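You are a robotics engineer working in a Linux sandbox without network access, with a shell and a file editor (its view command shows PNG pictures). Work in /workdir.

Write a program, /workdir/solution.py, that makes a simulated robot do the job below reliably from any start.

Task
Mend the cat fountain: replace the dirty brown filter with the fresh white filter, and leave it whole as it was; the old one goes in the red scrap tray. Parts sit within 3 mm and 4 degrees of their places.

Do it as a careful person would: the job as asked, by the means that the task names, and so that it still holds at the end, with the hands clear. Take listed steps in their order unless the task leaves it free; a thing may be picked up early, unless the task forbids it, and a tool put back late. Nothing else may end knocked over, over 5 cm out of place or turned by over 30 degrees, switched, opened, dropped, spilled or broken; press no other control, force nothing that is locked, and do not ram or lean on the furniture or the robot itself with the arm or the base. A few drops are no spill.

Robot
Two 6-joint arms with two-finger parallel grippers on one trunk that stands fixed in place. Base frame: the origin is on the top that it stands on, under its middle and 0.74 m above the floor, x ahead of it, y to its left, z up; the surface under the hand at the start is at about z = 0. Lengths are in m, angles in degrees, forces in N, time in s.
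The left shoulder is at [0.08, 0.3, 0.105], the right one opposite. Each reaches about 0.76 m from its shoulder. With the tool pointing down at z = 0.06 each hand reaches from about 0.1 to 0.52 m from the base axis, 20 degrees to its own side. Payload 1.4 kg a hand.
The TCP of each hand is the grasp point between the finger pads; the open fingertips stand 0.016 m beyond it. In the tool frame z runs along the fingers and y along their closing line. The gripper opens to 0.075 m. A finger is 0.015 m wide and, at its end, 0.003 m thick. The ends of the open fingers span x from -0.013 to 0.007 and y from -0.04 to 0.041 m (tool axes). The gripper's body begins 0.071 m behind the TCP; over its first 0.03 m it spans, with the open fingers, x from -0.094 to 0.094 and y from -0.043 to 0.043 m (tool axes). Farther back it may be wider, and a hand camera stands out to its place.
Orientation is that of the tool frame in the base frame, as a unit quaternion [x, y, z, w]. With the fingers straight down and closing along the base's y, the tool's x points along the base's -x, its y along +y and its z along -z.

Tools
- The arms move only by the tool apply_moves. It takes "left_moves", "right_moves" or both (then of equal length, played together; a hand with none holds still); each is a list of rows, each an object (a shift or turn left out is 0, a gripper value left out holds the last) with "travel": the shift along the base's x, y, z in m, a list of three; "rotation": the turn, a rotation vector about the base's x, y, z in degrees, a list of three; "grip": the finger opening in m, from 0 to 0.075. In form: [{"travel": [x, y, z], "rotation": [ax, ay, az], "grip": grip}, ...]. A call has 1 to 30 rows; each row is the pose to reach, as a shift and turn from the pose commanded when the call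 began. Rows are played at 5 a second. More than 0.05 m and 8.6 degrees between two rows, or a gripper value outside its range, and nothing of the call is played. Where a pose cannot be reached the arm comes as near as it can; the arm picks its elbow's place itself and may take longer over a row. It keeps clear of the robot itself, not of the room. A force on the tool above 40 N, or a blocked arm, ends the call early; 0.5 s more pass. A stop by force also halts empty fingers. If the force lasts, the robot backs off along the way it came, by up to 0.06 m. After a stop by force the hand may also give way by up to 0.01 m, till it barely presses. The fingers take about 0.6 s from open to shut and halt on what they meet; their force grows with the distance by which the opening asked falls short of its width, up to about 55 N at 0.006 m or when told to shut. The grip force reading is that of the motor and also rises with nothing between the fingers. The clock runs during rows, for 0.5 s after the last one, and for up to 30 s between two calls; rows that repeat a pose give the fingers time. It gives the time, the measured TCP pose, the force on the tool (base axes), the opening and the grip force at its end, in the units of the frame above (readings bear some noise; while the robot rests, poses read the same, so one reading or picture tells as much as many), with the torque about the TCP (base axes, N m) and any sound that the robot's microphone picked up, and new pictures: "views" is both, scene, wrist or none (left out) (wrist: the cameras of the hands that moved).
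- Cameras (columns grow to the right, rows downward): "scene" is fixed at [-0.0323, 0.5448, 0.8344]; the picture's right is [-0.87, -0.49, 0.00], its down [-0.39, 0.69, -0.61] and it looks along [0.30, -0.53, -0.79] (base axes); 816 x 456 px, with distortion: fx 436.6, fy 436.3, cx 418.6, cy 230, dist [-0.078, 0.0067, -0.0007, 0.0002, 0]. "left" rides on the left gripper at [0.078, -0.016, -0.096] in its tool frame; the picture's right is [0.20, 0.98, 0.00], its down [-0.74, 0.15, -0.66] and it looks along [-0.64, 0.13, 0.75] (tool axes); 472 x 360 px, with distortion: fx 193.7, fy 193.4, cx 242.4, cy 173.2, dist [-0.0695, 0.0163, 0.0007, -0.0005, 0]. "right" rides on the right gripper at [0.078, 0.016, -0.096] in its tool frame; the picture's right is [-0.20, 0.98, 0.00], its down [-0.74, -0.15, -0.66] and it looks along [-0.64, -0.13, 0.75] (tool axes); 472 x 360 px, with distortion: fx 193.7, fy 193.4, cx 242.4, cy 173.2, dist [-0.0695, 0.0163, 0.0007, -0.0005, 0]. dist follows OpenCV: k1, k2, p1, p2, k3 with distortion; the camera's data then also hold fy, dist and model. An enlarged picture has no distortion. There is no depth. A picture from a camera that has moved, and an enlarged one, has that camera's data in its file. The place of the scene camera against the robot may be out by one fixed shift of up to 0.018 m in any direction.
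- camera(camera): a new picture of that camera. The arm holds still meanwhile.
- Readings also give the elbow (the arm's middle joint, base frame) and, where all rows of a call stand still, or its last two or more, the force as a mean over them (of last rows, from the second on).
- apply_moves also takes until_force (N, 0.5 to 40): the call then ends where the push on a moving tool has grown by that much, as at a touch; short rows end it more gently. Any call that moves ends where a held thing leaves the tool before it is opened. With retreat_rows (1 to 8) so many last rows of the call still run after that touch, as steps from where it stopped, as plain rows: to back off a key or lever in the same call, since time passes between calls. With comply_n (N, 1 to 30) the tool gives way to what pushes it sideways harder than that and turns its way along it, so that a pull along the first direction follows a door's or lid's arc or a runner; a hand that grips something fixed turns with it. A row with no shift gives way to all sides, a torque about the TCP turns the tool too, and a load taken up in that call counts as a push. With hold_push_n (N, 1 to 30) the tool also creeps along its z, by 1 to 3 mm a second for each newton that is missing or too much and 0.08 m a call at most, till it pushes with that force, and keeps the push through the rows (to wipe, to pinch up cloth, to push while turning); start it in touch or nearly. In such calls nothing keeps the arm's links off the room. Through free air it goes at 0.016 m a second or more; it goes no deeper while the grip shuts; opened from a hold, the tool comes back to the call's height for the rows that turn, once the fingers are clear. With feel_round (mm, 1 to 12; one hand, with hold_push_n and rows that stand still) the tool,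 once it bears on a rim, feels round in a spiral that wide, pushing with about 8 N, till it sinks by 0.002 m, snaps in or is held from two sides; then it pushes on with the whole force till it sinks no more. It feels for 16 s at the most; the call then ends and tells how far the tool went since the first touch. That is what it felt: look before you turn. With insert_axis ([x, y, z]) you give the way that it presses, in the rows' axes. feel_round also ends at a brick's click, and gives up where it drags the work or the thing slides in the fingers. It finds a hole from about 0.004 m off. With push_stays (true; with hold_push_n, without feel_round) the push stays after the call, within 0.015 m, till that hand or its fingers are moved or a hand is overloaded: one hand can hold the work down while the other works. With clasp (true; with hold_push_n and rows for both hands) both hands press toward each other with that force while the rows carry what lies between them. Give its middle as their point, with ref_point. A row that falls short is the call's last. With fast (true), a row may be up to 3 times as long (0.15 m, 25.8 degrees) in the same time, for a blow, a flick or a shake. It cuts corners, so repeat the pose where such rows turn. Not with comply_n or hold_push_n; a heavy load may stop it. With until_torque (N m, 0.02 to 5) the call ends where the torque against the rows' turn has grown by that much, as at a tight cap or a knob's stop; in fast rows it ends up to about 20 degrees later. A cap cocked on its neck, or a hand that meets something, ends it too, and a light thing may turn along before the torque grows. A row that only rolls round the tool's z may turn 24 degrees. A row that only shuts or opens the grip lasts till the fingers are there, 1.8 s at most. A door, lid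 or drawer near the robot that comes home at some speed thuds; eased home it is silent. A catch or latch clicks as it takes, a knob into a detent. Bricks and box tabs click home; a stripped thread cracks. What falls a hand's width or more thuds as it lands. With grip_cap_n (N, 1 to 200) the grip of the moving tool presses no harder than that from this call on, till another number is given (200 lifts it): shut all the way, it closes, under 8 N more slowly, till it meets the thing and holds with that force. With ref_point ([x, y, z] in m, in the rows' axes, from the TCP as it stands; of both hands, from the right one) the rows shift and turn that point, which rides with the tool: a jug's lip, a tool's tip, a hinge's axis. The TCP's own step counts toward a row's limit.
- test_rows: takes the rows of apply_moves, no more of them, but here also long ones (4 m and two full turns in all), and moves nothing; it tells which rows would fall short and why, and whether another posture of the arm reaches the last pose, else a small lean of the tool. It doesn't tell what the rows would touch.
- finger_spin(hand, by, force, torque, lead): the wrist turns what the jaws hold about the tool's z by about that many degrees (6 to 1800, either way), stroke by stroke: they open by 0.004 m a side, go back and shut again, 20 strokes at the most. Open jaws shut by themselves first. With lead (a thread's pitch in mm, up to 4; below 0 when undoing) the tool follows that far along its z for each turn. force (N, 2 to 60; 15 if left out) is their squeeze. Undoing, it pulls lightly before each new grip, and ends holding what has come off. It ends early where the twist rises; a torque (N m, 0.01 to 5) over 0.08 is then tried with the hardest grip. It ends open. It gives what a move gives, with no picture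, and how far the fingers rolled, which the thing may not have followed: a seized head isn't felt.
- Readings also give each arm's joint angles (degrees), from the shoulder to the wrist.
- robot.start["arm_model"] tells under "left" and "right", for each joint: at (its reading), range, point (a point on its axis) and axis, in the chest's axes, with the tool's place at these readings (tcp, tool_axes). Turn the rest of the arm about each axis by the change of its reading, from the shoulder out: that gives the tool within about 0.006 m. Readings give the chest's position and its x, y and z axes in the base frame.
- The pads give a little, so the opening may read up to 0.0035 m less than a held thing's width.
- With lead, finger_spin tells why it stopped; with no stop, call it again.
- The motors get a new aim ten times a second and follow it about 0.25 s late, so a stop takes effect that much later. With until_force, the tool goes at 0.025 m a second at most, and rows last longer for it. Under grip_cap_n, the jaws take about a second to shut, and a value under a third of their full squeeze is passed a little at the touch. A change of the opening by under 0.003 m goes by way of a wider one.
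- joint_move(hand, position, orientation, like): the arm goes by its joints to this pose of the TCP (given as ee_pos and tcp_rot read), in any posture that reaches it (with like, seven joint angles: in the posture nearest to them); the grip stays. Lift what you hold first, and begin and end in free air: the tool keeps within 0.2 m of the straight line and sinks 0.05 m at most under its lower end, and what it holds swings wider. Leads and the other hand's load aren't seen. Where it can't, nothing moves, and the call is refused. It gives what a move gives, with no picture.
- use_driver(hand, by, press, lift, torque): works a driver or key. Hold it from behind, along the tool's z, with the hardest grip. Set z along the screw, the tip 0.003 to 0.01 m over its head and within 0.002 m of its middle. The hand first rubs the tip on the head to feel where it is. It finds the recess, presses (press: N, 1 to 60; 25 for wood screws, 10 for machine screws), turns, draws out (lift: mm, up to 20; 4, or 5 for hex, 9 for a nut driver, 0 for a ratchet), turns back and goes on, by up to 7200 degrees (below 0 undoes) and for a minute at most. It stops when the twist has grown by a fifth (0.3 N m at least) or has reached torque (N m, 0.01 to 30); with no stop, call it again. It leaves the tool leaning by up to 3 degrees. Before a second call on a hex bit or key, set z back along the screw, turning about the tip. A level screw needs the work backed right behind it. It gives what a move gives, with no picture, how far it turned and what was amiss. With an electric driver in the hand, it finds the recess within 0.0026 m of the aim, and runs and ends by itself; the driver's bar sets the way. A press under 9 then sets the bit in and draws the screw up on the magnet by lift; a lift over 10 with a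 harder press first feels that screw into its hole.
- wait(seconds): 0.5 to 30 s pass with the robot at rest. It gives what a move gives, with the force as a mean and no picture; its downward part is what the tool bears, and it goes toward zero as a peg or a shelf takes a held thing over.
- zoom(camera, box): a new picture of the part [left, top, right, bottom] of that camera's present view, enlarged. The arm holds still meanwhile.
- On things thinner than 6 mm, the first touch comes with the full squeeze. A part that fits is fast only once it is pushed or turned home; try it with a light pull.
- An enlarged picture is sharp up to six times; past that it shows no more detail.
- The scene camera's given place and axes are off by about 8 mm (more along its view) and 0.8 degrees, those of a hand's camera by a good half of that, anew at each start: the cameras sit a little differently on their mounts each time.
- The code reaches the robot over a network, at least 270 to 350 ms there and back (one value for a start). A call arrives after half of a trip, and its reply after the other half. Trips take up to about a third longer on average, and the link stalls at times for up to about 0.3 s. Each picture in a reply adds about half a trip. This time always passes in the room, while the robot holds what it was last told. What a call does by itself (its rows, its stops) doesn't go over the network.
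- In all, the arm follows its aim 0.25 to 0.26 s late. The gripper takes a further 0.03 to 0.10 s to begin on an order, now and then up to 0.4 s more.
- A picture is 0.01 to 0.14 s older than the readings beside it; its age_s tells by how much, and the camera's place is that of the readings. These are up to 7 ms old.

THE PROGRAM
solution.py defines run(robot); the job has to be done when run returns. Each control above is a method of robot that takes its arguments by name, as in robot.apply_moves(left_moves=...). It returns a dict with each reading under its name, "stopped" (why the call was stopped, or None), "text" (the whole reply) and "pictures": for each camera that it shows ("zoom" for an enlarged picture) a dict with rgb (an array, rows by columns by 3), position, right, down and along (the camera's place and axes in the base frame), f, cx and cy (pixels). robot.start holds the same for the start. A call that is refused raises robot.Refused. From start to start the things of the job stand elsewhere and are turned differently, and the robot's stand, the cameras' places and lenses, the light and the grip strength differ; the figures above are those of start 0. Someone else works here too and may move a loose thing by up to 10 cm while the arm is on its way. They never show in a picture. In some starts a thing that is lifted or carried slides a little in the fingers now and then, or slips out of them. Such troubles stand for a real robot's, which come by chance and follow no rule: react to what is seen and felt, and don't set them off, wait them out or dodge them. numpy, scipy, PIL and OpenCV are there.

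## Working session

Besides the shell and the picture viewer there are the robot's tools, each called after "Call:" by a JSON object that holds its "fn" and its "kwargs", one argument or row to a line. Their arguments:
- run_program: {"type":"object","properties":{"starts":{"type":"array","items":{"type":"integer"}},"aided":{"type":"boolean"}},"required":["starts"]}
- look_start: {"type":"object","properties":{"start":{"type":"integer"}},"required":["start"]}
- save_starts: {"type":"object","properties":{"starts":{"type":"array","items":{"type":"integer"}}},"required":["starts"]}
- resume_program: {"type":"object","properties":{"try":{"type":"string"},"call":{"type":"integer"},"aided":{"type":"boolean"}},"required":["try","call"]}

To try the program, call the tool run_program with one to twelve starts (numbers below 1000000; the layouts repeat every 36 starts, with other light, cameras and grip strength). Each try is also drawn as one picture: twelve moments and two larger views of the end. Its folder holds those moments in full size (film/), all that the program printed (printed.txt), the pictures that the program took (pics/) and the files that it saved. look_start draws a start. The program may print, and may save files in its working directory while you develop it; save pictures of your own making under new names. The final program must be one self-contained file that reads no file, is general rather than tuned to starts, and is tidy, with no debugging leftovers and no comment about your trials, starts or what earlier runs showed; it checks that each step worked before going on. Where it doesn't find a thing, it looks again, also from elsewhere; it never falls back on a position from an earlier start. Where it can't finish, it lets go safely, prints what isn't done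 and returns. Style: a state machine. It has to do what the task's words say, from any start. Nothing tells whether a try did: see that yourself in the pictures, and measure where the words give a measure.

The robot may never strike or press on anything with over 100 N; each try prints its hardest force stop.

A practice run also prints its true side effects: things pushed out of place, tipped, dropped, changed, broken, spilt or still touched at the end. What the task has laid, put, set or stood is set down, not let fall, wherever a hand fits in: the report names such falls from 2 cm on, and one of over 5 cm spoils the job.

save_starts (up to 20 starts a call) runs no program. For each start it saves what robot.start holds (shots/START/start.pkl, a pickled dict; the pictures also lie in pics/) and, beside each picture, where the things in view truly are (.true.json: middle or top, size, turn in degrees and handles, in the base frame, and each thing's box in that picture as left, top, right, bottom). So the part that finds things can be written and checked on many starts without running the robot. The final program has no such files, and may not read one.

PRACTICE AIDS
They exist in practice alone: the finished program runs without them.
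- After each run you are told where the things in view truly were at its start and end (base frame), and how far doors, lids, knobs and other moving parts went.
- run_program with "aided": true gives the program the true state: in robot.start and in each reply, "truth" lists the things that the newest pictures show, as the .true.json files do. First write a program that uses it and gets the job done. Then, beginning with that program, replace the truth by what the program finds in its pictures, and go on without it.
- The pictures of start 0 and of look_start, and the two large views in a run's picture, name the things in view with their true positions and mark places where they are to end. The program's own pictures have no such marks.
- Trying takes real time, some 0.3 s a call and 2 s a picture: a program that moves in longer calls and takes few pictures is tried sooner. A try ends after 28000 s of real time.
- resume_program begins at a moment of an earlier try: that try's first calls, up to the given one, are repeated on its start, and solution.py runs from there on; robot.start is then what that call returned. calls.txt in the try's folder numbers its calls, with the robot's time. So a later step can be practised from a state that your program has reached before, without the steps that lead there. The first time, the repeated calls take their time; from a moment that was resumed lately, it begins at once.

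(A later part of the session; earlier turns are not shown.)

View /workdir/dev/m0.jpg

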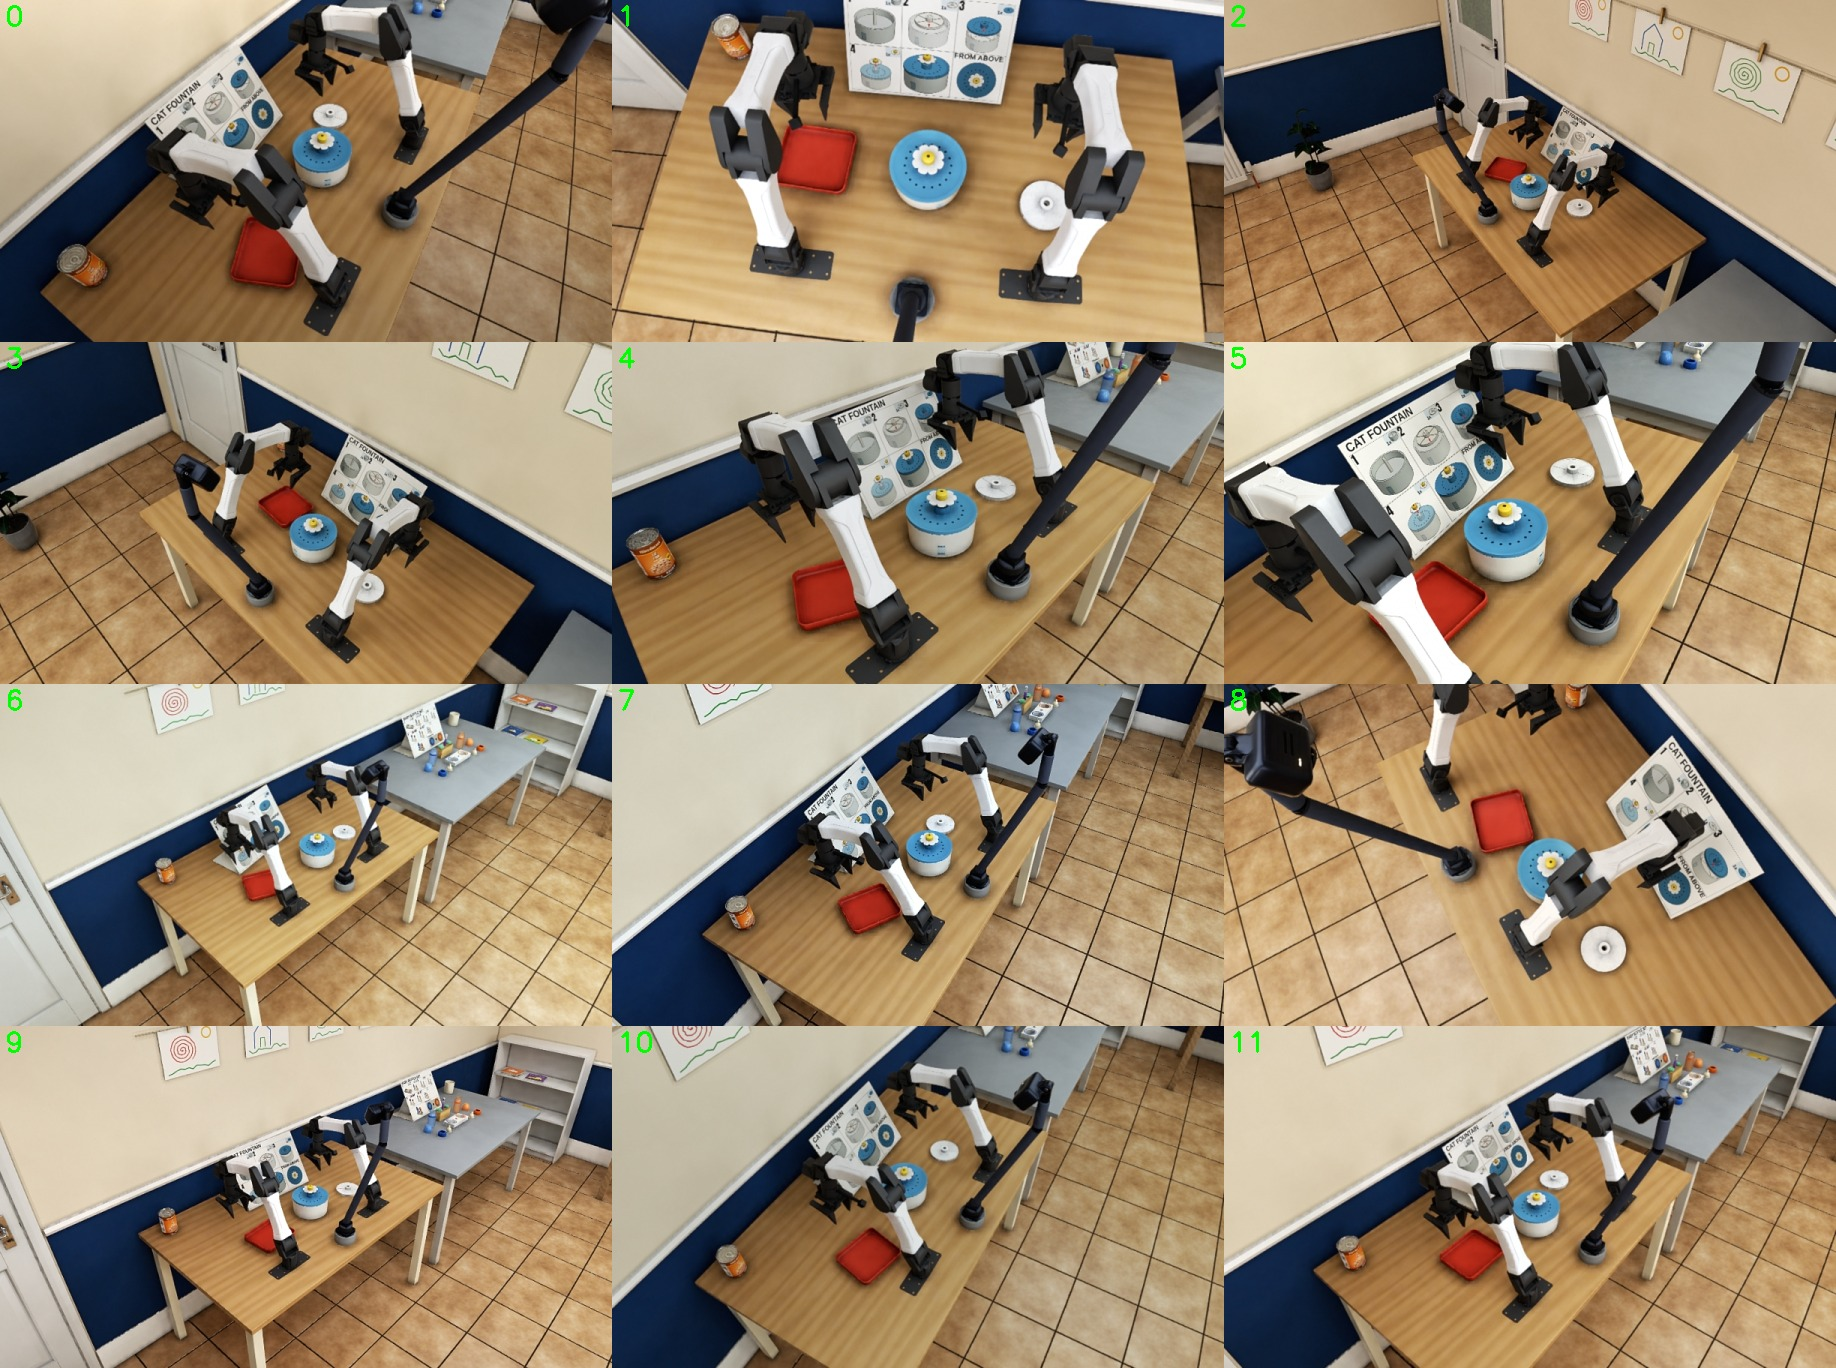

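```bash
cd /workdir; cat > solution.py <<'E'
def run(robot):
    r=robot.zoom(camera='scene',box=[305,0,550,140])
    print(r['text']); print({k:(v if k!='rgb' else v.shape) for k,v in r['pictures']['zoom'].items()})
    r=robot.zoom(camera='scene',box=[340,165,500,290])
    r=robot.zoom(camera='scene',box=[520,230,630,315])
    r=robot.zoom(camera='right',box=[140,0,340,150])
    print(r['text']); print({k:(v if k!='rgb' else v.shape) for k,v in r['pictures']['zoom'].items()})
    r=robot.camera(camera='right')
    print(r['text']); print(r.keys())
    print([m for m in dir(robot) if not m.startswith('_')])
E
```

```text
(no output)
```

Call:
{"fn": "run_program", "kwargs": {
  "starts": [1]
}}

```text
start 1: the program ran to its end; ended at 3 s after 5 calls; force stops 0; side effects: none; picture: runs/004_start1/film.png
truly, at the start (base frame, m): fountain basin middle [0.306, -0.006, 0.063], turned -64.0 degrees; fresh white filter middle [0.26, -0.307, 0.013], turned 177.0 degrees; blue fountain dish middle [0.306, -0.006, 0.095], turned -64.0 degrees; daisy spout middle [0.306, -0.006, 0.13], turned -64.0 degrees; scrap tray top [0.326, 0.287, 0.004], turned -93.0 degrees; red scrap tray middle [0.326, 0.287, 0.013], turned -93.0 degrees; leaflet middle [0.634, 0.024, 0.133], turned -90.0 degrees; can of pet food middle [0.65, 0.58, 0.055], turned -82.0 degrees
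truly, at the end (base frame, m): fountain basin middle [0.306, -0.006, 0.063], turned -64.0 degrees; fresh white filter middle [0.26, -0.307, 0.013], turned 177.0 degrees; blue fountain dish middle [0.306, -0.006, 0.095], turned -64.0 degrees; daisy spout middle [0.306, -0.006, 0.13], turned -64.0 degrees; scrap tray top [0.326, 0.287, 0.004], turned -93.0 degrees; red scrap tray middle [0.326, 0.287, 0.013], turned -93.0 degrees; leaflet middle [0.634, 0.024, 0.133], turned -90.0 degrees; can of pet food middle [0.65, 0.58, 0.055], turned -82.0 degrees
3.15 times; it has an f, cx and cy of its own
{'position': array([-0.0369, -0.0251,  1.0007]), 'right': array([ 0.0922, -0.9957,  0.    ]), 'down': array([-0.9389, -0.0869, -0.333 ]), 'along': array([ 0.3316,  0.0307, -0.9429]), 'f': 1742.4, 'cx': 379.4, 'cy': 736.5, 'age_s': 0.136, 'rgb': (453, 816, 3)}
2.21 times; it has an f, cx and cy of its own
{'position': array([ 0.3221, -0.2785,  0.2205]), 'right': array([0.2067, 0.9784, 0.0085]), 'down': array([ 0.7515, -0.1643,  0.6389]), 'along': array([ 0.6265, -0.1257, -0.7692]), 'f': 427.5, 'cx': 241.2, 'cy': 408.4, 'age_s': 0.12, 'rgb': (357, 472, 3)}
taken
dict_keys(['stopped', 'text', 'taken', 'pictures'])
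['Refused', 'start']
```

```bash
cd /workdir; ls -R runs/004_start1; cat runs/004_start1/calls.txt; cd runs/004_start1/pics; python3 -c "
import cv2,glob,numpy as np
f=sorted(glob.glob('*zoom*.png'))
ims=[cv2.imread(x) for x in f]
print([i.shape for i in ims])
W=max(i.shape[1] for i in ims);H=max(i.shape[0] for i in ims)
ims=[cv2.copyMakeBorder(i,0,H-i.shape[0],0,W-i.shape[1],0) for i in ims]
cv2.imwrite('/workdir/dev/a.jpg',np.vstack([np.hstack(ims[:2]),np.hstack(ims[2:4])]),[1,93])"
```

```text
runs/004_start1:
calls.txt
film
film.png
pics
printed.txt
solution.py

runs/004_start1/film:
00_0s.png
01_0s.png
02_0s.png
03_0s.png
04_0s.png
05_0s.png
06_3s.png
07_3s.png
08_3s.png
09_3s.png
10_3s.png
11_3s.png

runs/004_start1/pics:
000_left.json
000_left.png
000_right.json
000_right.png
000_scene.json
000_scene.png
001_zoom.json
001_zoom.png
002_zoom.json
002_zoom.png
003_zoom.json
003_zoom.png
004_zoom.json
004_zoom.png
005_right.json
005_right.png
1 0.2 s zoom
2 0.8 s zoom
3 1.3 s zoom
4 1.9 s zoom
5 2.5 s camera
[(453, 816, 3), (453, 816, 3), (453, 816, 3), (357, 472, 3)]
```

View /workdir/dev/a.jpg

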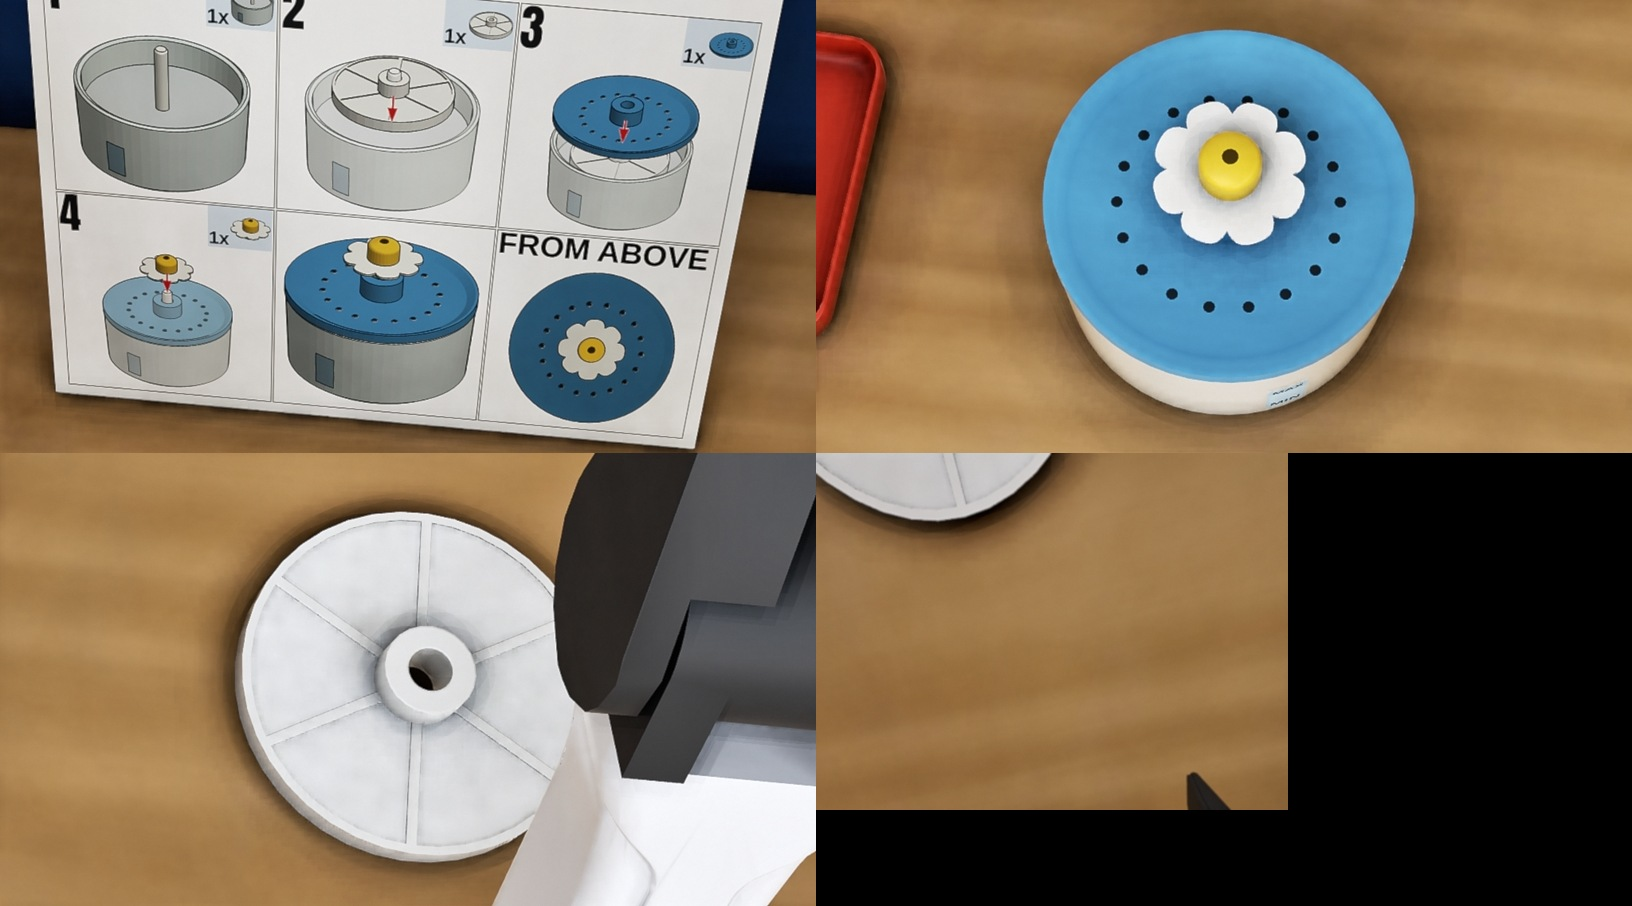

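```bash
cd /workdir; cat > dev/kin.py <<'E'
import numpy as np
from scipy.spatial.transform import Rotation as Rot
def rotv(v): return Rot.from_rotvec(v).as_matrix()
def rz(a): return rotv([0,0,np.radians(a)])
def ry(a): return rotv([0,np.radians(a),0])
DOWN=np.diag([-1.,1.,-1.])
def tool(az,tilt): return rz(az)@ry(-tilt)@DOWN
class Kin:
    def __init__(s,m,chest):
        s.idx=[0,1,3,4,5,6]
        s.at=np.array(m['at'])[s.idx]; s.rng=np.array(m['range'])[s.idx]
        s.pt=np.array(m['point'])[s.idx]+chest; s.ax=np.array(m['axis'])[s.idx]
        s.ax/=np.linalg.norm(s.ax,axis=1)[:,None]
        s.tcp=np.array(m['tcp'])+chest; s.R=Rot.from_matrix(np.array(m['tool_axes']).T).as_matrix()
    def fk(s,q,full=False):
        R=np.eye(3);t=np.zeros(3);P=[];A=[]
        for i in range(6):
            P.append(R@s.pt[i]+t);A.append(R@s.ax[i])
            Ri=rotv(s.ax[i]*np.radians(q[i]-s.at[i]))
            t=t+R@(s.pt[i]-Ri@s.pt[i]);R=R@Ri
        p=R@s.tcp+t
        return (p,R@s.R,np.array(P),np.array(A)) if full else (p,R@s.R)
    def ik(s,p,R,q0=None):
        q=s.at.copy() if q0 is None else np.array(q0,float)
        for _ in range(60):
            pp,RR,P,A=s.fk(q,True)
            e=np.r_[p-pp,0.2*Rot.from_matrix(R@RR.T).as_rotvec()]
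            if np.linalg.norm(e)<1e-5:break
            J=np.vstack([np.cross(A,pp-P).T,0.2*A.T])
            d=np.degrees(np.linalg.solve(J.T@J+1e-5*np.eye(6),J.T@e))
            q+=d*min(1,20/np.abs(d).max())
        return q,np.linalg.norm(e)
E
python3 - <<'E'
import sys,pickle;sys.path.insert(0,'dev')
from kin import *
d=pickle.load(open('shots/0/start.pkl','rb'))
k=Kin(d['arm_model']['left'],np.array(d['chest position']))
for z in (0.02,0.08,0.16,0.2,0.25):
  print('z',z)
  for r in (0.15,0.2,0.25,0.3,0.35,0.4,0.45,0.5,0.55,0.6):
    out=[]
    for t in (0,10,15,20,25,30,40):
        q,e=k.ik(np.array([0.06+r,0.3,z]),tool(0,t))
        out.append('%4.0f%s'%(q[3],' ' if e<1e-3 and (q>k.rng[:,0]).all() and (q<k.rng[:,1]).all() else '*'))
    print('  r',r,''.join(out),np.round(q))
E
```

```text
z 0.02
  r 0.15   52   47   45   43   42   41   41  [ -0. -66. 165.  41.  90.  -0.]
  r 0.2   51   43   39   35   32   28   22  [ -0. -45. 162.  22.  90.  -0.]
  r 0.25   52   42   37   32   26   21   11  [ -0. -27. 156.  11.  90.  -0.]
  r 0.3   55   43   37   31   25   18    5  [ -0. -12. 147.   5.  90.  -0.]
  r 0.35   59   46   39   32   25   18    3  [ -0.  -1. 137.   3.  90.  -0.]
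  r 0.4   67   51   44   36   28   21    4  [ -0.  10. 126.   4.  90.  -0.]
  r 0.45   79   59   50   41   33   25    7  [ -0.  20. 113.   7.  90.  -0.]
  r 0.5  100*  74   60   50   40   30   12  [-0. 29. 99. 12. 90. -0.]
  r 0.55   99*  91*  86*  68   51   39   19  [-0. 40. 82. 19. 90. -0.]
  r 0.6   97*  89*  85*  80*  76*  63*  29  [-0. 52. 59. 29. 90. -0.]
z 0.08
  r 0.15   68   63   60   58   56   54   51  [ -0. -63. 151.  51.  90.  -0.]
  r 0.2   65   58   54   51   47   44   38  [ -0. -47. 149.  38.  90.  -0.]
  r 0.25   65   56   51   47   42   37   28  [ -0. -32. 144.  28.  90.  -0.]
  r 0.3   68   56   51   45   40   34   22  [ -0. -19. 137.  22.  90.  -0.]
  r 0.35   72   59   52   46   39   33   19  [ -0.  -7. 128.  19.  90.  -0.]
  r 0.4   80   64   56   49   41   34   19  [ -0.   4. 117.  19.  90.  -0.]
  r 0.45   92*  72   63   54   45   37   21  [ -0.  15. 105.  21.  90.  -0.]
  r 0.5  107*  99*  77   63   53   43   24  [-0. 25. 90. 24. 90. -0.]
  r 0.55  104*  97*  93*  89*  70   53   31  [-0. 37. 72. 31. 90. -0.]
  r 0.6  102*  94*  90*  86*  81*  77*  42  [-0. 52. 46. 42. 90. -0.]
z 0.16
  r 0.15   86   80   77   74   72   69   63  [ -0. -55. 131.  63.  90.  -0.]
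  r 0.2   84   76   72   69   65   61   54  [ -0. -43. 130.  54.  90.  -0.]
  r 0.25   84   74   70   65   60   56   46  [ -0. -32. 126.  46.  90.  -0.]
  r 0.3   86   75   69   64   58   52   41  [ -0. -20. 120.  41.  90.  -0.]
  r 0.35   91*  77   71   64   58   51   38  [ -0.  -9. 112.  38.  90.  -0.]
  r 0.4  111*  84   75   67   60   52   37  [ -0.   2. 101.  37.  90.  -0.]
  r 0.45  117* 110*  86   74   64   55   38  [-0. 13. 89. 38. 90. -0.]
  r 0.5  113* 106* 103*  99*  77   63   42  [-0. 24. 73. 42. 90. -0.]
  r 0.55  111* 103*  99*  95*  91*  87*  50  [-0. 39. 51. 50. 90. -0.]
  r 0.6  108* 100*  96*  92*  88*  84*  75* [-0. 68. -4. 75. 90. -0.]
z 0.2
  r 0.15   95*  89*  85   82   79   76   69  [ -0. -50. 121.  69.  90.  -0.]
  r 0.2   93*  85   81   77   73   69   61  [ -0. -40. 119.  61.  90.  -0.]
  r 0.25   93*  84   79   74   69   64   54  [ -0. -30. 115.  54.  90.  -0.]
  r 0.3   96*  84   79   73   67   61   49  [ -0. -19. 110.  49.  90.  -0.]
  r 0.35  104*  88*  81   74   67   60   47  [ -0.  -8. 102.  47.  90.  -0.]
  r 0.4  123*  99*  87   78   70   62   46  [-0.  2. 92. 46. 90. -0.]
  r 0.45  120* 113* 109*  92*  76   66   48  [-0. 14. 79. 48. 90. -0.]
  r 0.5  116* 109* 106* 102*  98*  80   52  [-0. 26. 61. 52. 90. -0.]
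  r 0.55  114* 106* 102*  98*  94*  90*  65  [-0. 46. 29. 65. 90. -0.]
  r 0.6  111* 103*  99*  95*  91*  87*  78* [-0. 65. -4. 78. 90. -0.]
z 0.25
  r 0.15  106*  99*  96*  92*  89*  85   77  [ -0. -43. 106.  77.  90.  -0.]
  r 0.2  105*  97*  92*  88   84   79   70  [ -0. -35. 105.  70.  90.  -0.]
  r 0.25  107*  96*  91*  86   80   75   64  [ -0. -25. 101.  64.  90.  -0.]
  r 0.3  113*  98*  92*  85   79   73   60  [ -0. -16.  95.  60.  90.  -0.]
  r 0.35  131* 108*  97*  88   80   73   58  [-0. -5. 87. 58. 90. -0.]
  r 0.4  127* 120* 117*  99*  85   75   58  [-0.  6. 76. 58. 90. -0.]
  r 0.45  123* 116* 113* 109* 106*  85   61  [-0. 18. 61. 61. 90. -0.]
  r 0.5  120* 113* 109* 105* 102*  98*  70  [-0. 34. 36. 70. 90. -0.]
  r 0.55  117* 110* 106* 102*  98*  94*  86* [-0. 57. -4. 86. 90. -0.]
  r 0.6  114* 107* 103*  99*  95*  90*  82* [-0. 61. -4. 82. 90. -0.]
```

```bash
cd /workdir; cat > dev/arm0.py <<'E'
import pickle
LOG=[]
def slim(r): return {k:v for k,v in r.items()}
class Arm:
    def __init__(s,robot,side):
        s.robot=robot;s.side=side;st=robot.start
        s.kin=Kin(st['arm_model'][side],np.array(st['chest position']))
        s.base=np.array([0.06,0.3 if side=='left' else -0.3])
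        s.read(st); s.cp=s.p.copy(); s.cR=s.R.copy()
    def read(s,r):
        s.r=r;s.p=np.array(r[s.side+'_ee_pos']);s.R=Rot.from_quat(r[s.side+'_tcp_rot']).as_matrix()
        s.q=np.array(r[s.side+'_joint angles'])[[0,1,3,4,5,6]];s.w=r[s.side+'_gripper_width'];s.f=np.array(r[s.side+'_ft_force'])
    def go(s,p,R,grip=None,step=0.03,astep=7,hold=1,**kw):
        d=np.array(p)-s.cp;rv=np.degrees(Rot.from_matrix(R@s.cR.T).as_rotvec())
        n=int(max(1,np.ceil(np.linalg.norm(d)/step),np.ceil(np.linalg.norm(rv)/astep)))
        rows=[{'travel':list(map(float,d*min(1,(i+1)/n))),'rotation':list(map(float,rv*min(1,(i+1)/n)))} for i in range(n+hold)]
        if grip is not None:
            for r in rows:r['grip']=grip
        r=s.robot.apply_moves(**{s.side+'_moves':rows},**kw)
        s.cp=np.array(p,float);s.cR=R;s.read(r)
        print('%s t=%.1f cmd'%(s.side,r['time_s']),np.round(s.cp,4),'err mm',np.round((s.p-s.cp)*1e3,1),'deg',np.round(np.degrees(Rot.from_matrix(s.R@R.T).as_rotvec()),1),'F',s.f,'w',s.w,'q',s.q,r['stopped'])
        return r
    def az(s,xy): return np.degrees(np.arctan2(xy[1]-s.base[1],xy[0]-s.base[0]))
    def rad(s,xy):
        a=np.radians(s.az(xy));return np.array([np.cos(a),np.sin(a),0])
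    def snap(s,tag,box=None):
        r=s.robot.camera(camera=s.side) if box is None else s.robot.zoom(camera=s.side,box=box)
        pic=list(r['pictures'].values())[0]
        LOG.append(dict(tag=tag,side=s.side,pic=pic,p=s.p,R=s.R,q=s.q,w=s.w,truth=r.get('truth')))
        return pic
def truth(r,name):
    for t in r['truth']:
        if t['name']==name:return np.array(t['centre'])
def save(): pickle.dump(LOG,open('log.pkl','wb'))
E
cat > dev/e1.py <<'E'
def run(robot):
    print(type(robot.start['truth']), str(robot.start['truth'])[:600])
    F=np.array([0.306,-0.006,0])
    for side in ('left','right'):
        a=Arm(robot,side)
        r=a.go(a.cp,a.cR)
        if side=='left':print(r['text'])
        home=np.r_[a.base+[0.25,0],0.2]
        a.go(home,tool(0,15))
        az=a.az(F);u=a.rad(F)
        for back,z,t in ((0.10,0.22,15),(0.06,0.2,20),(0.0,0.19,20),(0.1,0.19,10),(0.12,0.25,25),(0.14,0.12,30)):
            a.go(F-u*back+[0,0,z],tool(az,t))
            a.snap('v')
            a.snap('z',[116,0,356,183])
        a.go(home,tool(0,15))
        for g in (0.075,0.03,0.0):
            a.go(home,tool(0,15),grip=g,hold=3)
            a.snap('f',[160,100,320,222])
    save()
E
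cat dev/kin.py dev/arm0.py dev/e1.py > solution.py
```

```text
(no output)
```

Call:
{"fn": "run_program", "kwargs": {
  "starts": [1],
  "aided": true
}}

```text
start 1: the program ran to its end; ended at 63 s after 54 calls; force stops 0; side effects: none; picture: runs/005_start1/film.png
truly, at the start (base frame, m): fountain basin middle [0.306, -0.006, 0.063], turned -64.0 degrees; fresh white filter middle [0.26, -0.307, 0.013], turned 177.0 degrees; blue fountain dish middle [0.306, -0.006, 0.095], turned -64.0 degrees; daisy spout middle [0.306, -0.006, 0.13], turned -64.0 degrees; scrap tray top [0.326, 0.287, 0.004], turned -93.0 degrees; red scrap tray middle [0.326, 0.287, 0.013], turned -93.0 degrees; leaflet middle [0.634, 0.024, 0.133], turned -90.0 degrees; can of pet food middle [0.65, 0.58, 0.055], turned -82.0 degrees
truly, at the end (base frame, m): fountain basin middle [0.306, -0.006, 0.063], turned -64.0 degrees; fresh white filter middle [0.26, -0.307, 0.013], turned 177.0 degrees; blue fountain dish middle [0.306, -0.006, 0.095], turned -64.0 degrees; daisy spout middle [0.306, -0.006, 0.13], turned -64.0 degrees; scrap tray top [0.326, 0.287, 0.004], turned -93.0 degrees; red scrap tray middle [0.326, 0.287, 0.013], turned -93.0 degrees; leaflet middle [0.634, 0.024, 0.133], turned -90.0 degrees
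[-2.2  1.6 -1.2] deg [1.2 0.9 0.5] F [ 0.3 -0.4  0.8] w 0.075 q [ 51.6 -21.8 125.4  47.9  90.5   0.7] None
left t=24.3 cmd [0.31 0.3  0.2 ] err mm [ 1.  -1.7 -1.8] deg [-0.4 -0.4 -1.3] F [-1.7  0.  -1. ] w 0.075 q [ 0.1 -6.8 93.4 78.  89.3 -1. ] None
left t=26.0 cmd [0.31 0.3  0.2 ] err mm [-0.2 -1.6 -1.6] deg [-0.4 -0.1 -1.3] F [-1.9 -0.9 -2. ] w 0.075 q [ 0.1 -6.8 93.4 78.4 89.4 -1. ] None
left t=28.5 cmd [0.31 0.3  0.2 ] err mm [-0.1 -1.4 -1.4] deg [-0.4 -0.1 -1.3] F [-1.1  0.3 -1.4] w 0.0298 q [ 0.1 -6.8 93.3 78.4 89.4 -1. ] None
left t=30.9 cmd [0.31 0.3  0.2 ] err mm [-0.1 -1.5 -1.3] deg [-0.4 -0.1 -1.2] F [-0.1  0.  -0.8] w 0.0002 q [ 0.1 -6.8 93.3 78.4 89.4 -0.9] None
right t=32.8 cmd [ 0.3977 -0.2938  0.1218] err mm [0.  0.2 0.1] deg [ 0.  -0.1  0.1] F [-0.3 -0.3 -0.6] w 0.0748 q [ 0.6 25.9 73.6 81.7 89.3  0.8] None
right t=34.7 cmd [ 0.31 -0.3   0.2 ] err mm [3.9 3.6 3.4] deg [ 0.6 -0.9  0.1] F [0.9 0.5 1.4] w 0.0748 q [ 0.4 -6.3 91.8 78.6 89.5  0.5] None
right t=37.5 cmd [ 0.2418 -0.0827  0.22  ] err mm [-0.9 -0.6 -1.1] deg [ 0.6  0.1 -0.7] F [-0.6 -1.  -1.2] w 0.0748 q [49.9  1.3 80.7 82.5 89.6  0.6] None
right t=40.1 cmd [ 0.2675 -0.052   0.2   ] err mm [-3.  -1.5  6.3] deg [ 0.5  0.3 -0.6] F [ 0.1 -0.2  0.6] w 0.0748 q [50.   4.  81.6 74.2 89.7  0.7] None
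right t=42.9 cmd [ 0.306 -0.006  0.19 ] err mm [-4.9 -3.4  0.5] deg [-0.2  0.8 -0.5] F [-1.6 -1.5 -1.4] w 0.0748 q [50.1 17.2 69.3 74.  89.7  0.7] None
right t=46.0 cmd [ 0.2418 -0.0827  0.19  ] err mm [ 4.   4.8 -0.3] deg [ 0.7 -0.3 -0.4] F [0.7 1.5 0.4] w 0.0748 q [49.9  5.4 83.2 80.8 89.8  0.3] None
right t=48.9 cmd [ 0.229 -0.098  0.25 ] err mm [-1.2 -1.8 -1.8] deg [-0.4  1.1 -0.3] F [ 0.6 -0.3 -1.3] w 0.0748 q [49.6 -8.4 83.9 80.4 89.3  0.1] None
right t=52.0 cmd [ 0.2162 -0.1134  0.12  ] err mm [-2.6 -0.7  0.6] deg [-0.5  1.3 -0.1] F [ 1.6 -0.6  0.6] w 0.0748 q [ 50.  -24.3 126.5  48.9  89.5   0.4] None
right t=55.8 cmd [ 0.31 -0.3   0.2 ] err mm [-0.1  1.9 -1.6] deg [ 0.5 -0.3  0.4] F [-1.2  0.5 -1.5] w 0.0748 q [ 0.1 -7.  93.5 78.1 89.5 -0.2] None
right t=57.6 cmd [ 0.31 -0.3   0.2 ] err mm [-1.   1.6 -1.7] deg [ 0.5 -0.1  0.4] F [-1.8 -0.1 -1.3] w 0.0748 q [ 0.1 -7.  93.5 78.4 89.5 -0.2] None
right t=60.1 cmd [ 0.31 -0.3   0.2 ] err mm [-0.9  1.5 -1.5] deg [ 0.5 -0.2  0.4] F [-0.9  0.4 -1.5] w 0.0301 q [ 0.1 -7.  93.4 78.4 89.5 -0.2] None
right t=62.6 cmd [ 0.31 -0.3   0.2 ] err mm [-0.8  1.5 -1.4] deg [ 0.5 -0.2  0.4] F [-1.4 -0.5 -1.7] w 0.0 q [ 0.1 -7.  93.4 78.4 89.5 -0.2] None
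```

```bash
cd /workdir; ls runs/005_start1; head -c 6000 runs/005_start1/printed.txt | head -42; python3 - <<'E'
import pickle,cv2,numpy as np
L=pickle.load(open('runs/005_start1/log.pkl','rb'))
ims=[cv2.resize(l['pic']['rgb'][:,:,::-1],(472,360)) for l in L]
sel=[0,2,4,10,1,3,5,11,12,13,14,15]
cv2.imwrite('dev/a.jpg',np.vstack([np.hstack([ims[i] for i in sel[r*4:r*4+4]]) for r in range(3)]),[1,90])
E
```

```text
calls.txt
film
film.png
log.pkl
pics
printed.txt
solution.py
<class 'list'> [{'name': 'fountain basin', 'centre': [0.306, -0.006, 0.063], 'size': [0.18, 0.18, 0.125], 'yaw': -64.0, 'tilt': 0, 'foot_top_z': [0.0, 0.125]}, {'name': 'fresh white filter', 'centre': [0.26, -0.307, 0.013], 'size': [0.126, 0.126, 0.026], 'yaw': 177.0, 'tilt': 0, 'foot_top_z': [0.0, 0.026]}, {'name': 'blue fountain dish', 'centre': [0.306, -0.006, 0.095], 'size': [0.182, 0.182, 0.029], 'yaw': -64.0, 'tilt': 0, 'foot_top_z': [0.08, 0.109]}, {'name': 'daisy spout', 'centre': [0.306, -0.006, 0.13], 'size': [0.07, 0.07, 0.036], 'yaw': -64.0, 'tilt': 0, 'foot_top_z': [0.112, 0.148]}, {'name': 'scr
left t=1.1 cmd [0.3982 0.2932 0.1146] err mm [ 0.1 -0.4 -0.1] deg [-0.  -0.  -0.1] F [ 0.4 -0.5 -0.3] w 0.075 q [ 0.7 25.3 76.  79.3 89.2  0.9] None
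time_s: 1.1
left_ee_pos: [0.3983, 0.2928, 0.1145]
left_tcp_rot: [-0.002, 1.0, -0.007, -0.005]
left_ft_force: [0.4, -0.5, -0.3]
left_mean force: [-0.18, -0.06, -0.16]
left_torque: [-0.01, -0.01, -0.01]
left_gripper_width: 0.075
left_grasp_force: 0.1
left_joint angles: [0.7, 25.3, 0.0, 76.0, 79.3, 89.2, 0.9]
left_elbow: [0.1934, 0.2956, 0.3473]
right_ee_pos: [0.3977, -0.2935, 0.1218]
right_tcp_rot: [0.002, 1.0, 0.006, -0.01]
right_ft_force: [-0.2, -0.6, -0.4]
right_mean force: [0.06, 0.28, 0.33]
right_torque: [0.01, -0.01, 0.03]
right_gripper_width: 0.0748
right_grasp_force: 0.0
right_joint angles: [0.6, 25.9, 0.0, 73.6, 81.7, 89.3, 0.8]
right_elbow: [0.1925, -0.2969, 0.341]
left joints allow a turn about the tool's z of: [120.0, -120.0]
chest position: [0.0001, -0.0, 0.1051]
chest axes: [[1.0, 0.0, 0.0], [0.0, 1.0, 0.0], [0.0, 0.0, 1.0]]
left t=3.2 cmd [0.31 0.3  0.2 ] err mm [ 4.4 -4.4  1.7] deg [-0.7 -0.6  0.3] F [ 0.2 -0.9  0.6] w 0.075 q [ 0.5 -6.1 92.  78.5 89.5  0.9] None
left t=5.8 cmd [0.2433 0.0719 0.22  ] err mm [ 0.1  0.6 -0.1] deg [-0.5  0.2  1. ] F [-1.   1.6 -2. ] w 0.075 q [50.9  3.8 77.9 83.  89.9  0.8] None
left t=8.4 cmd [0.2684 0.0408 0.2   ] err mm [-1.   3.6  5.6] deg [-0.2  0.1  0.6] F [-0.5 -0.5  1.4] w 0.075 q [50.9  6.1 79.4 74.4 89.9  0.4] None
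left t=11.3 cmd [ 0.306 -0.006  0.19 ] err mm [0.6 3.3 1. ] deg [-0.4 -0.1  0.6] F [-1.4  2.2 -1.5] w 0.075 q [50.8 19.5 66.3 73.9 89.9  0.2] None
left t=14.4 cmd [0.2433 0.0719 0.19  ] err mm [ 3.3 -4.3 -1.3] deg [-0.6  0.   0.5] F [ 1.4 -1.7  1.5] w 0.075 q [51.   7.4 81.1 81.  89.7  0.4] None
left t=17.2 cmd [0.2308 0.0875 0.25  ] err mm [-1.5  1.5  0.6] deg [0.6 0.7 0.7] F [ 0.  -1.   0.6] w 0.075 q [51.3 -6.3 81.5 80.6 90.2  0.7] None
left t=20.4 cmd [0.2183 0.1031 0.12  ] err mm [-2.2  1.6 -1.2] deg [1.2 0.9 0.5] F [ 0.3 -0.4  0.8] w 0.075 q [ 51.6 -21.8 125.4  47.9  90.5   0.7] None
left t=24.3 cmd [0.31 0.3  0.2 ] err mm [ 1.  -1.7 -1.8] deg [-0.4 -0.4 -1.3] F [-1.7  0.  -1. ] w 0.075 q [ 0.1 -6.8 93.4 78.  89.3 -1. ] None
left t=26.0 cmd [0.31 0.3  0.2 ] err mm [-0.2 -1.6 -1.6] deg [-0.4 -0.1 -1.3] F [-1.9 -0.9 -2. ] w 0.075 q [ 0.1 -6.8 93.4 78.4 89.4 -1. ] None
left t=28.5 cmd [0.31 0.3  0.2 ] err mm [-0.1 -1.4 -1.4] deg [-0.4 -0.1 -1.3] F [-1.1  0.3 -1.4] w 0.0298 q [ 0.1 -6.8 93.3 78.4 89.4 -1. ] None
left t=30.9 cmd [0.31 0.3  0.2 ] err mm [-0.1 -1.5 -1.3] deg [-0.4 -0.1 -1.2] F [-0.1  0.  -0.8] w 0.0002 q [ 0.1 -6.8 93.3 78.4 89.4 -0.9] None
right t=32.8 cmd [ 0.3977 -0.2938  0.1218] err mm [0.  0.2 0.1] deg [ 0.  -0.1  0.1] F [-0.3 -0.3 -0.6] w 0.0748 q [ 0.6 25.9 73.6 81.7 89.3  0.8] None
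right t=34.7 cmd [ 0.31 -0.3   0.2 ] err mm [3.9 3.6 3.4] deg [ 0.6 -0.9  0.1] F [0.9 0.5 1.4] w 0.0748 q [ 0.4 -6.3 91.8 78.6 89.5  0.5] None
right t=37.5 cmd [ 0.2418 -0.0827  0.22  ] err mm [-0.9 -0.6 -1.1] deg [ 0.6  0.1 -0.7] F [-0.6 -1.  -1.2] w 0.0748 q [49.9  1.3 80.7 82.5 89.6  0.6] None
right t=40.1 cmd [ 0.2675 -0.052   0.2   ] err mm [-3.  -1.5  6.3] deg [ 0.5  0.3 -0.6] F [ 0.1 -0.2  0.6] w 0.0748 q [50.   4.  81.6 74.2 89.7  0.7] None
right t=42.9 cmd [ 0.306 -0.006  0.19 ] err mm [-4.9 -3.4  0.5] deg [-0.2  0.8 -0.5] F [-1.6 -1.5 -1.4] w 0.0748 q [50.1 17.2 69.3 74.  89.7  0.7] None
right t=46.0 cmd [ 0.2418 -0.0827  0.19  ] err mm [ 4.   4.8 -0.3] deg [ 0.7 -0.3 -0.4] F [0.7 1.5 0.4] w 0.0748 q [49.9  5.4 83.2 80.8 89.8  0.3] None
right t=48.9 cmd [ 0.229 -0.098  0.25 ] err mm [-1.2 -1.8 -1.8] deg [-0.4  1.1 -0.3] F [ 0.6 -0.3 -1.3] w 0.0748 q [49.6 -8.4 83.9 80.4 89.3  0.1] None
```

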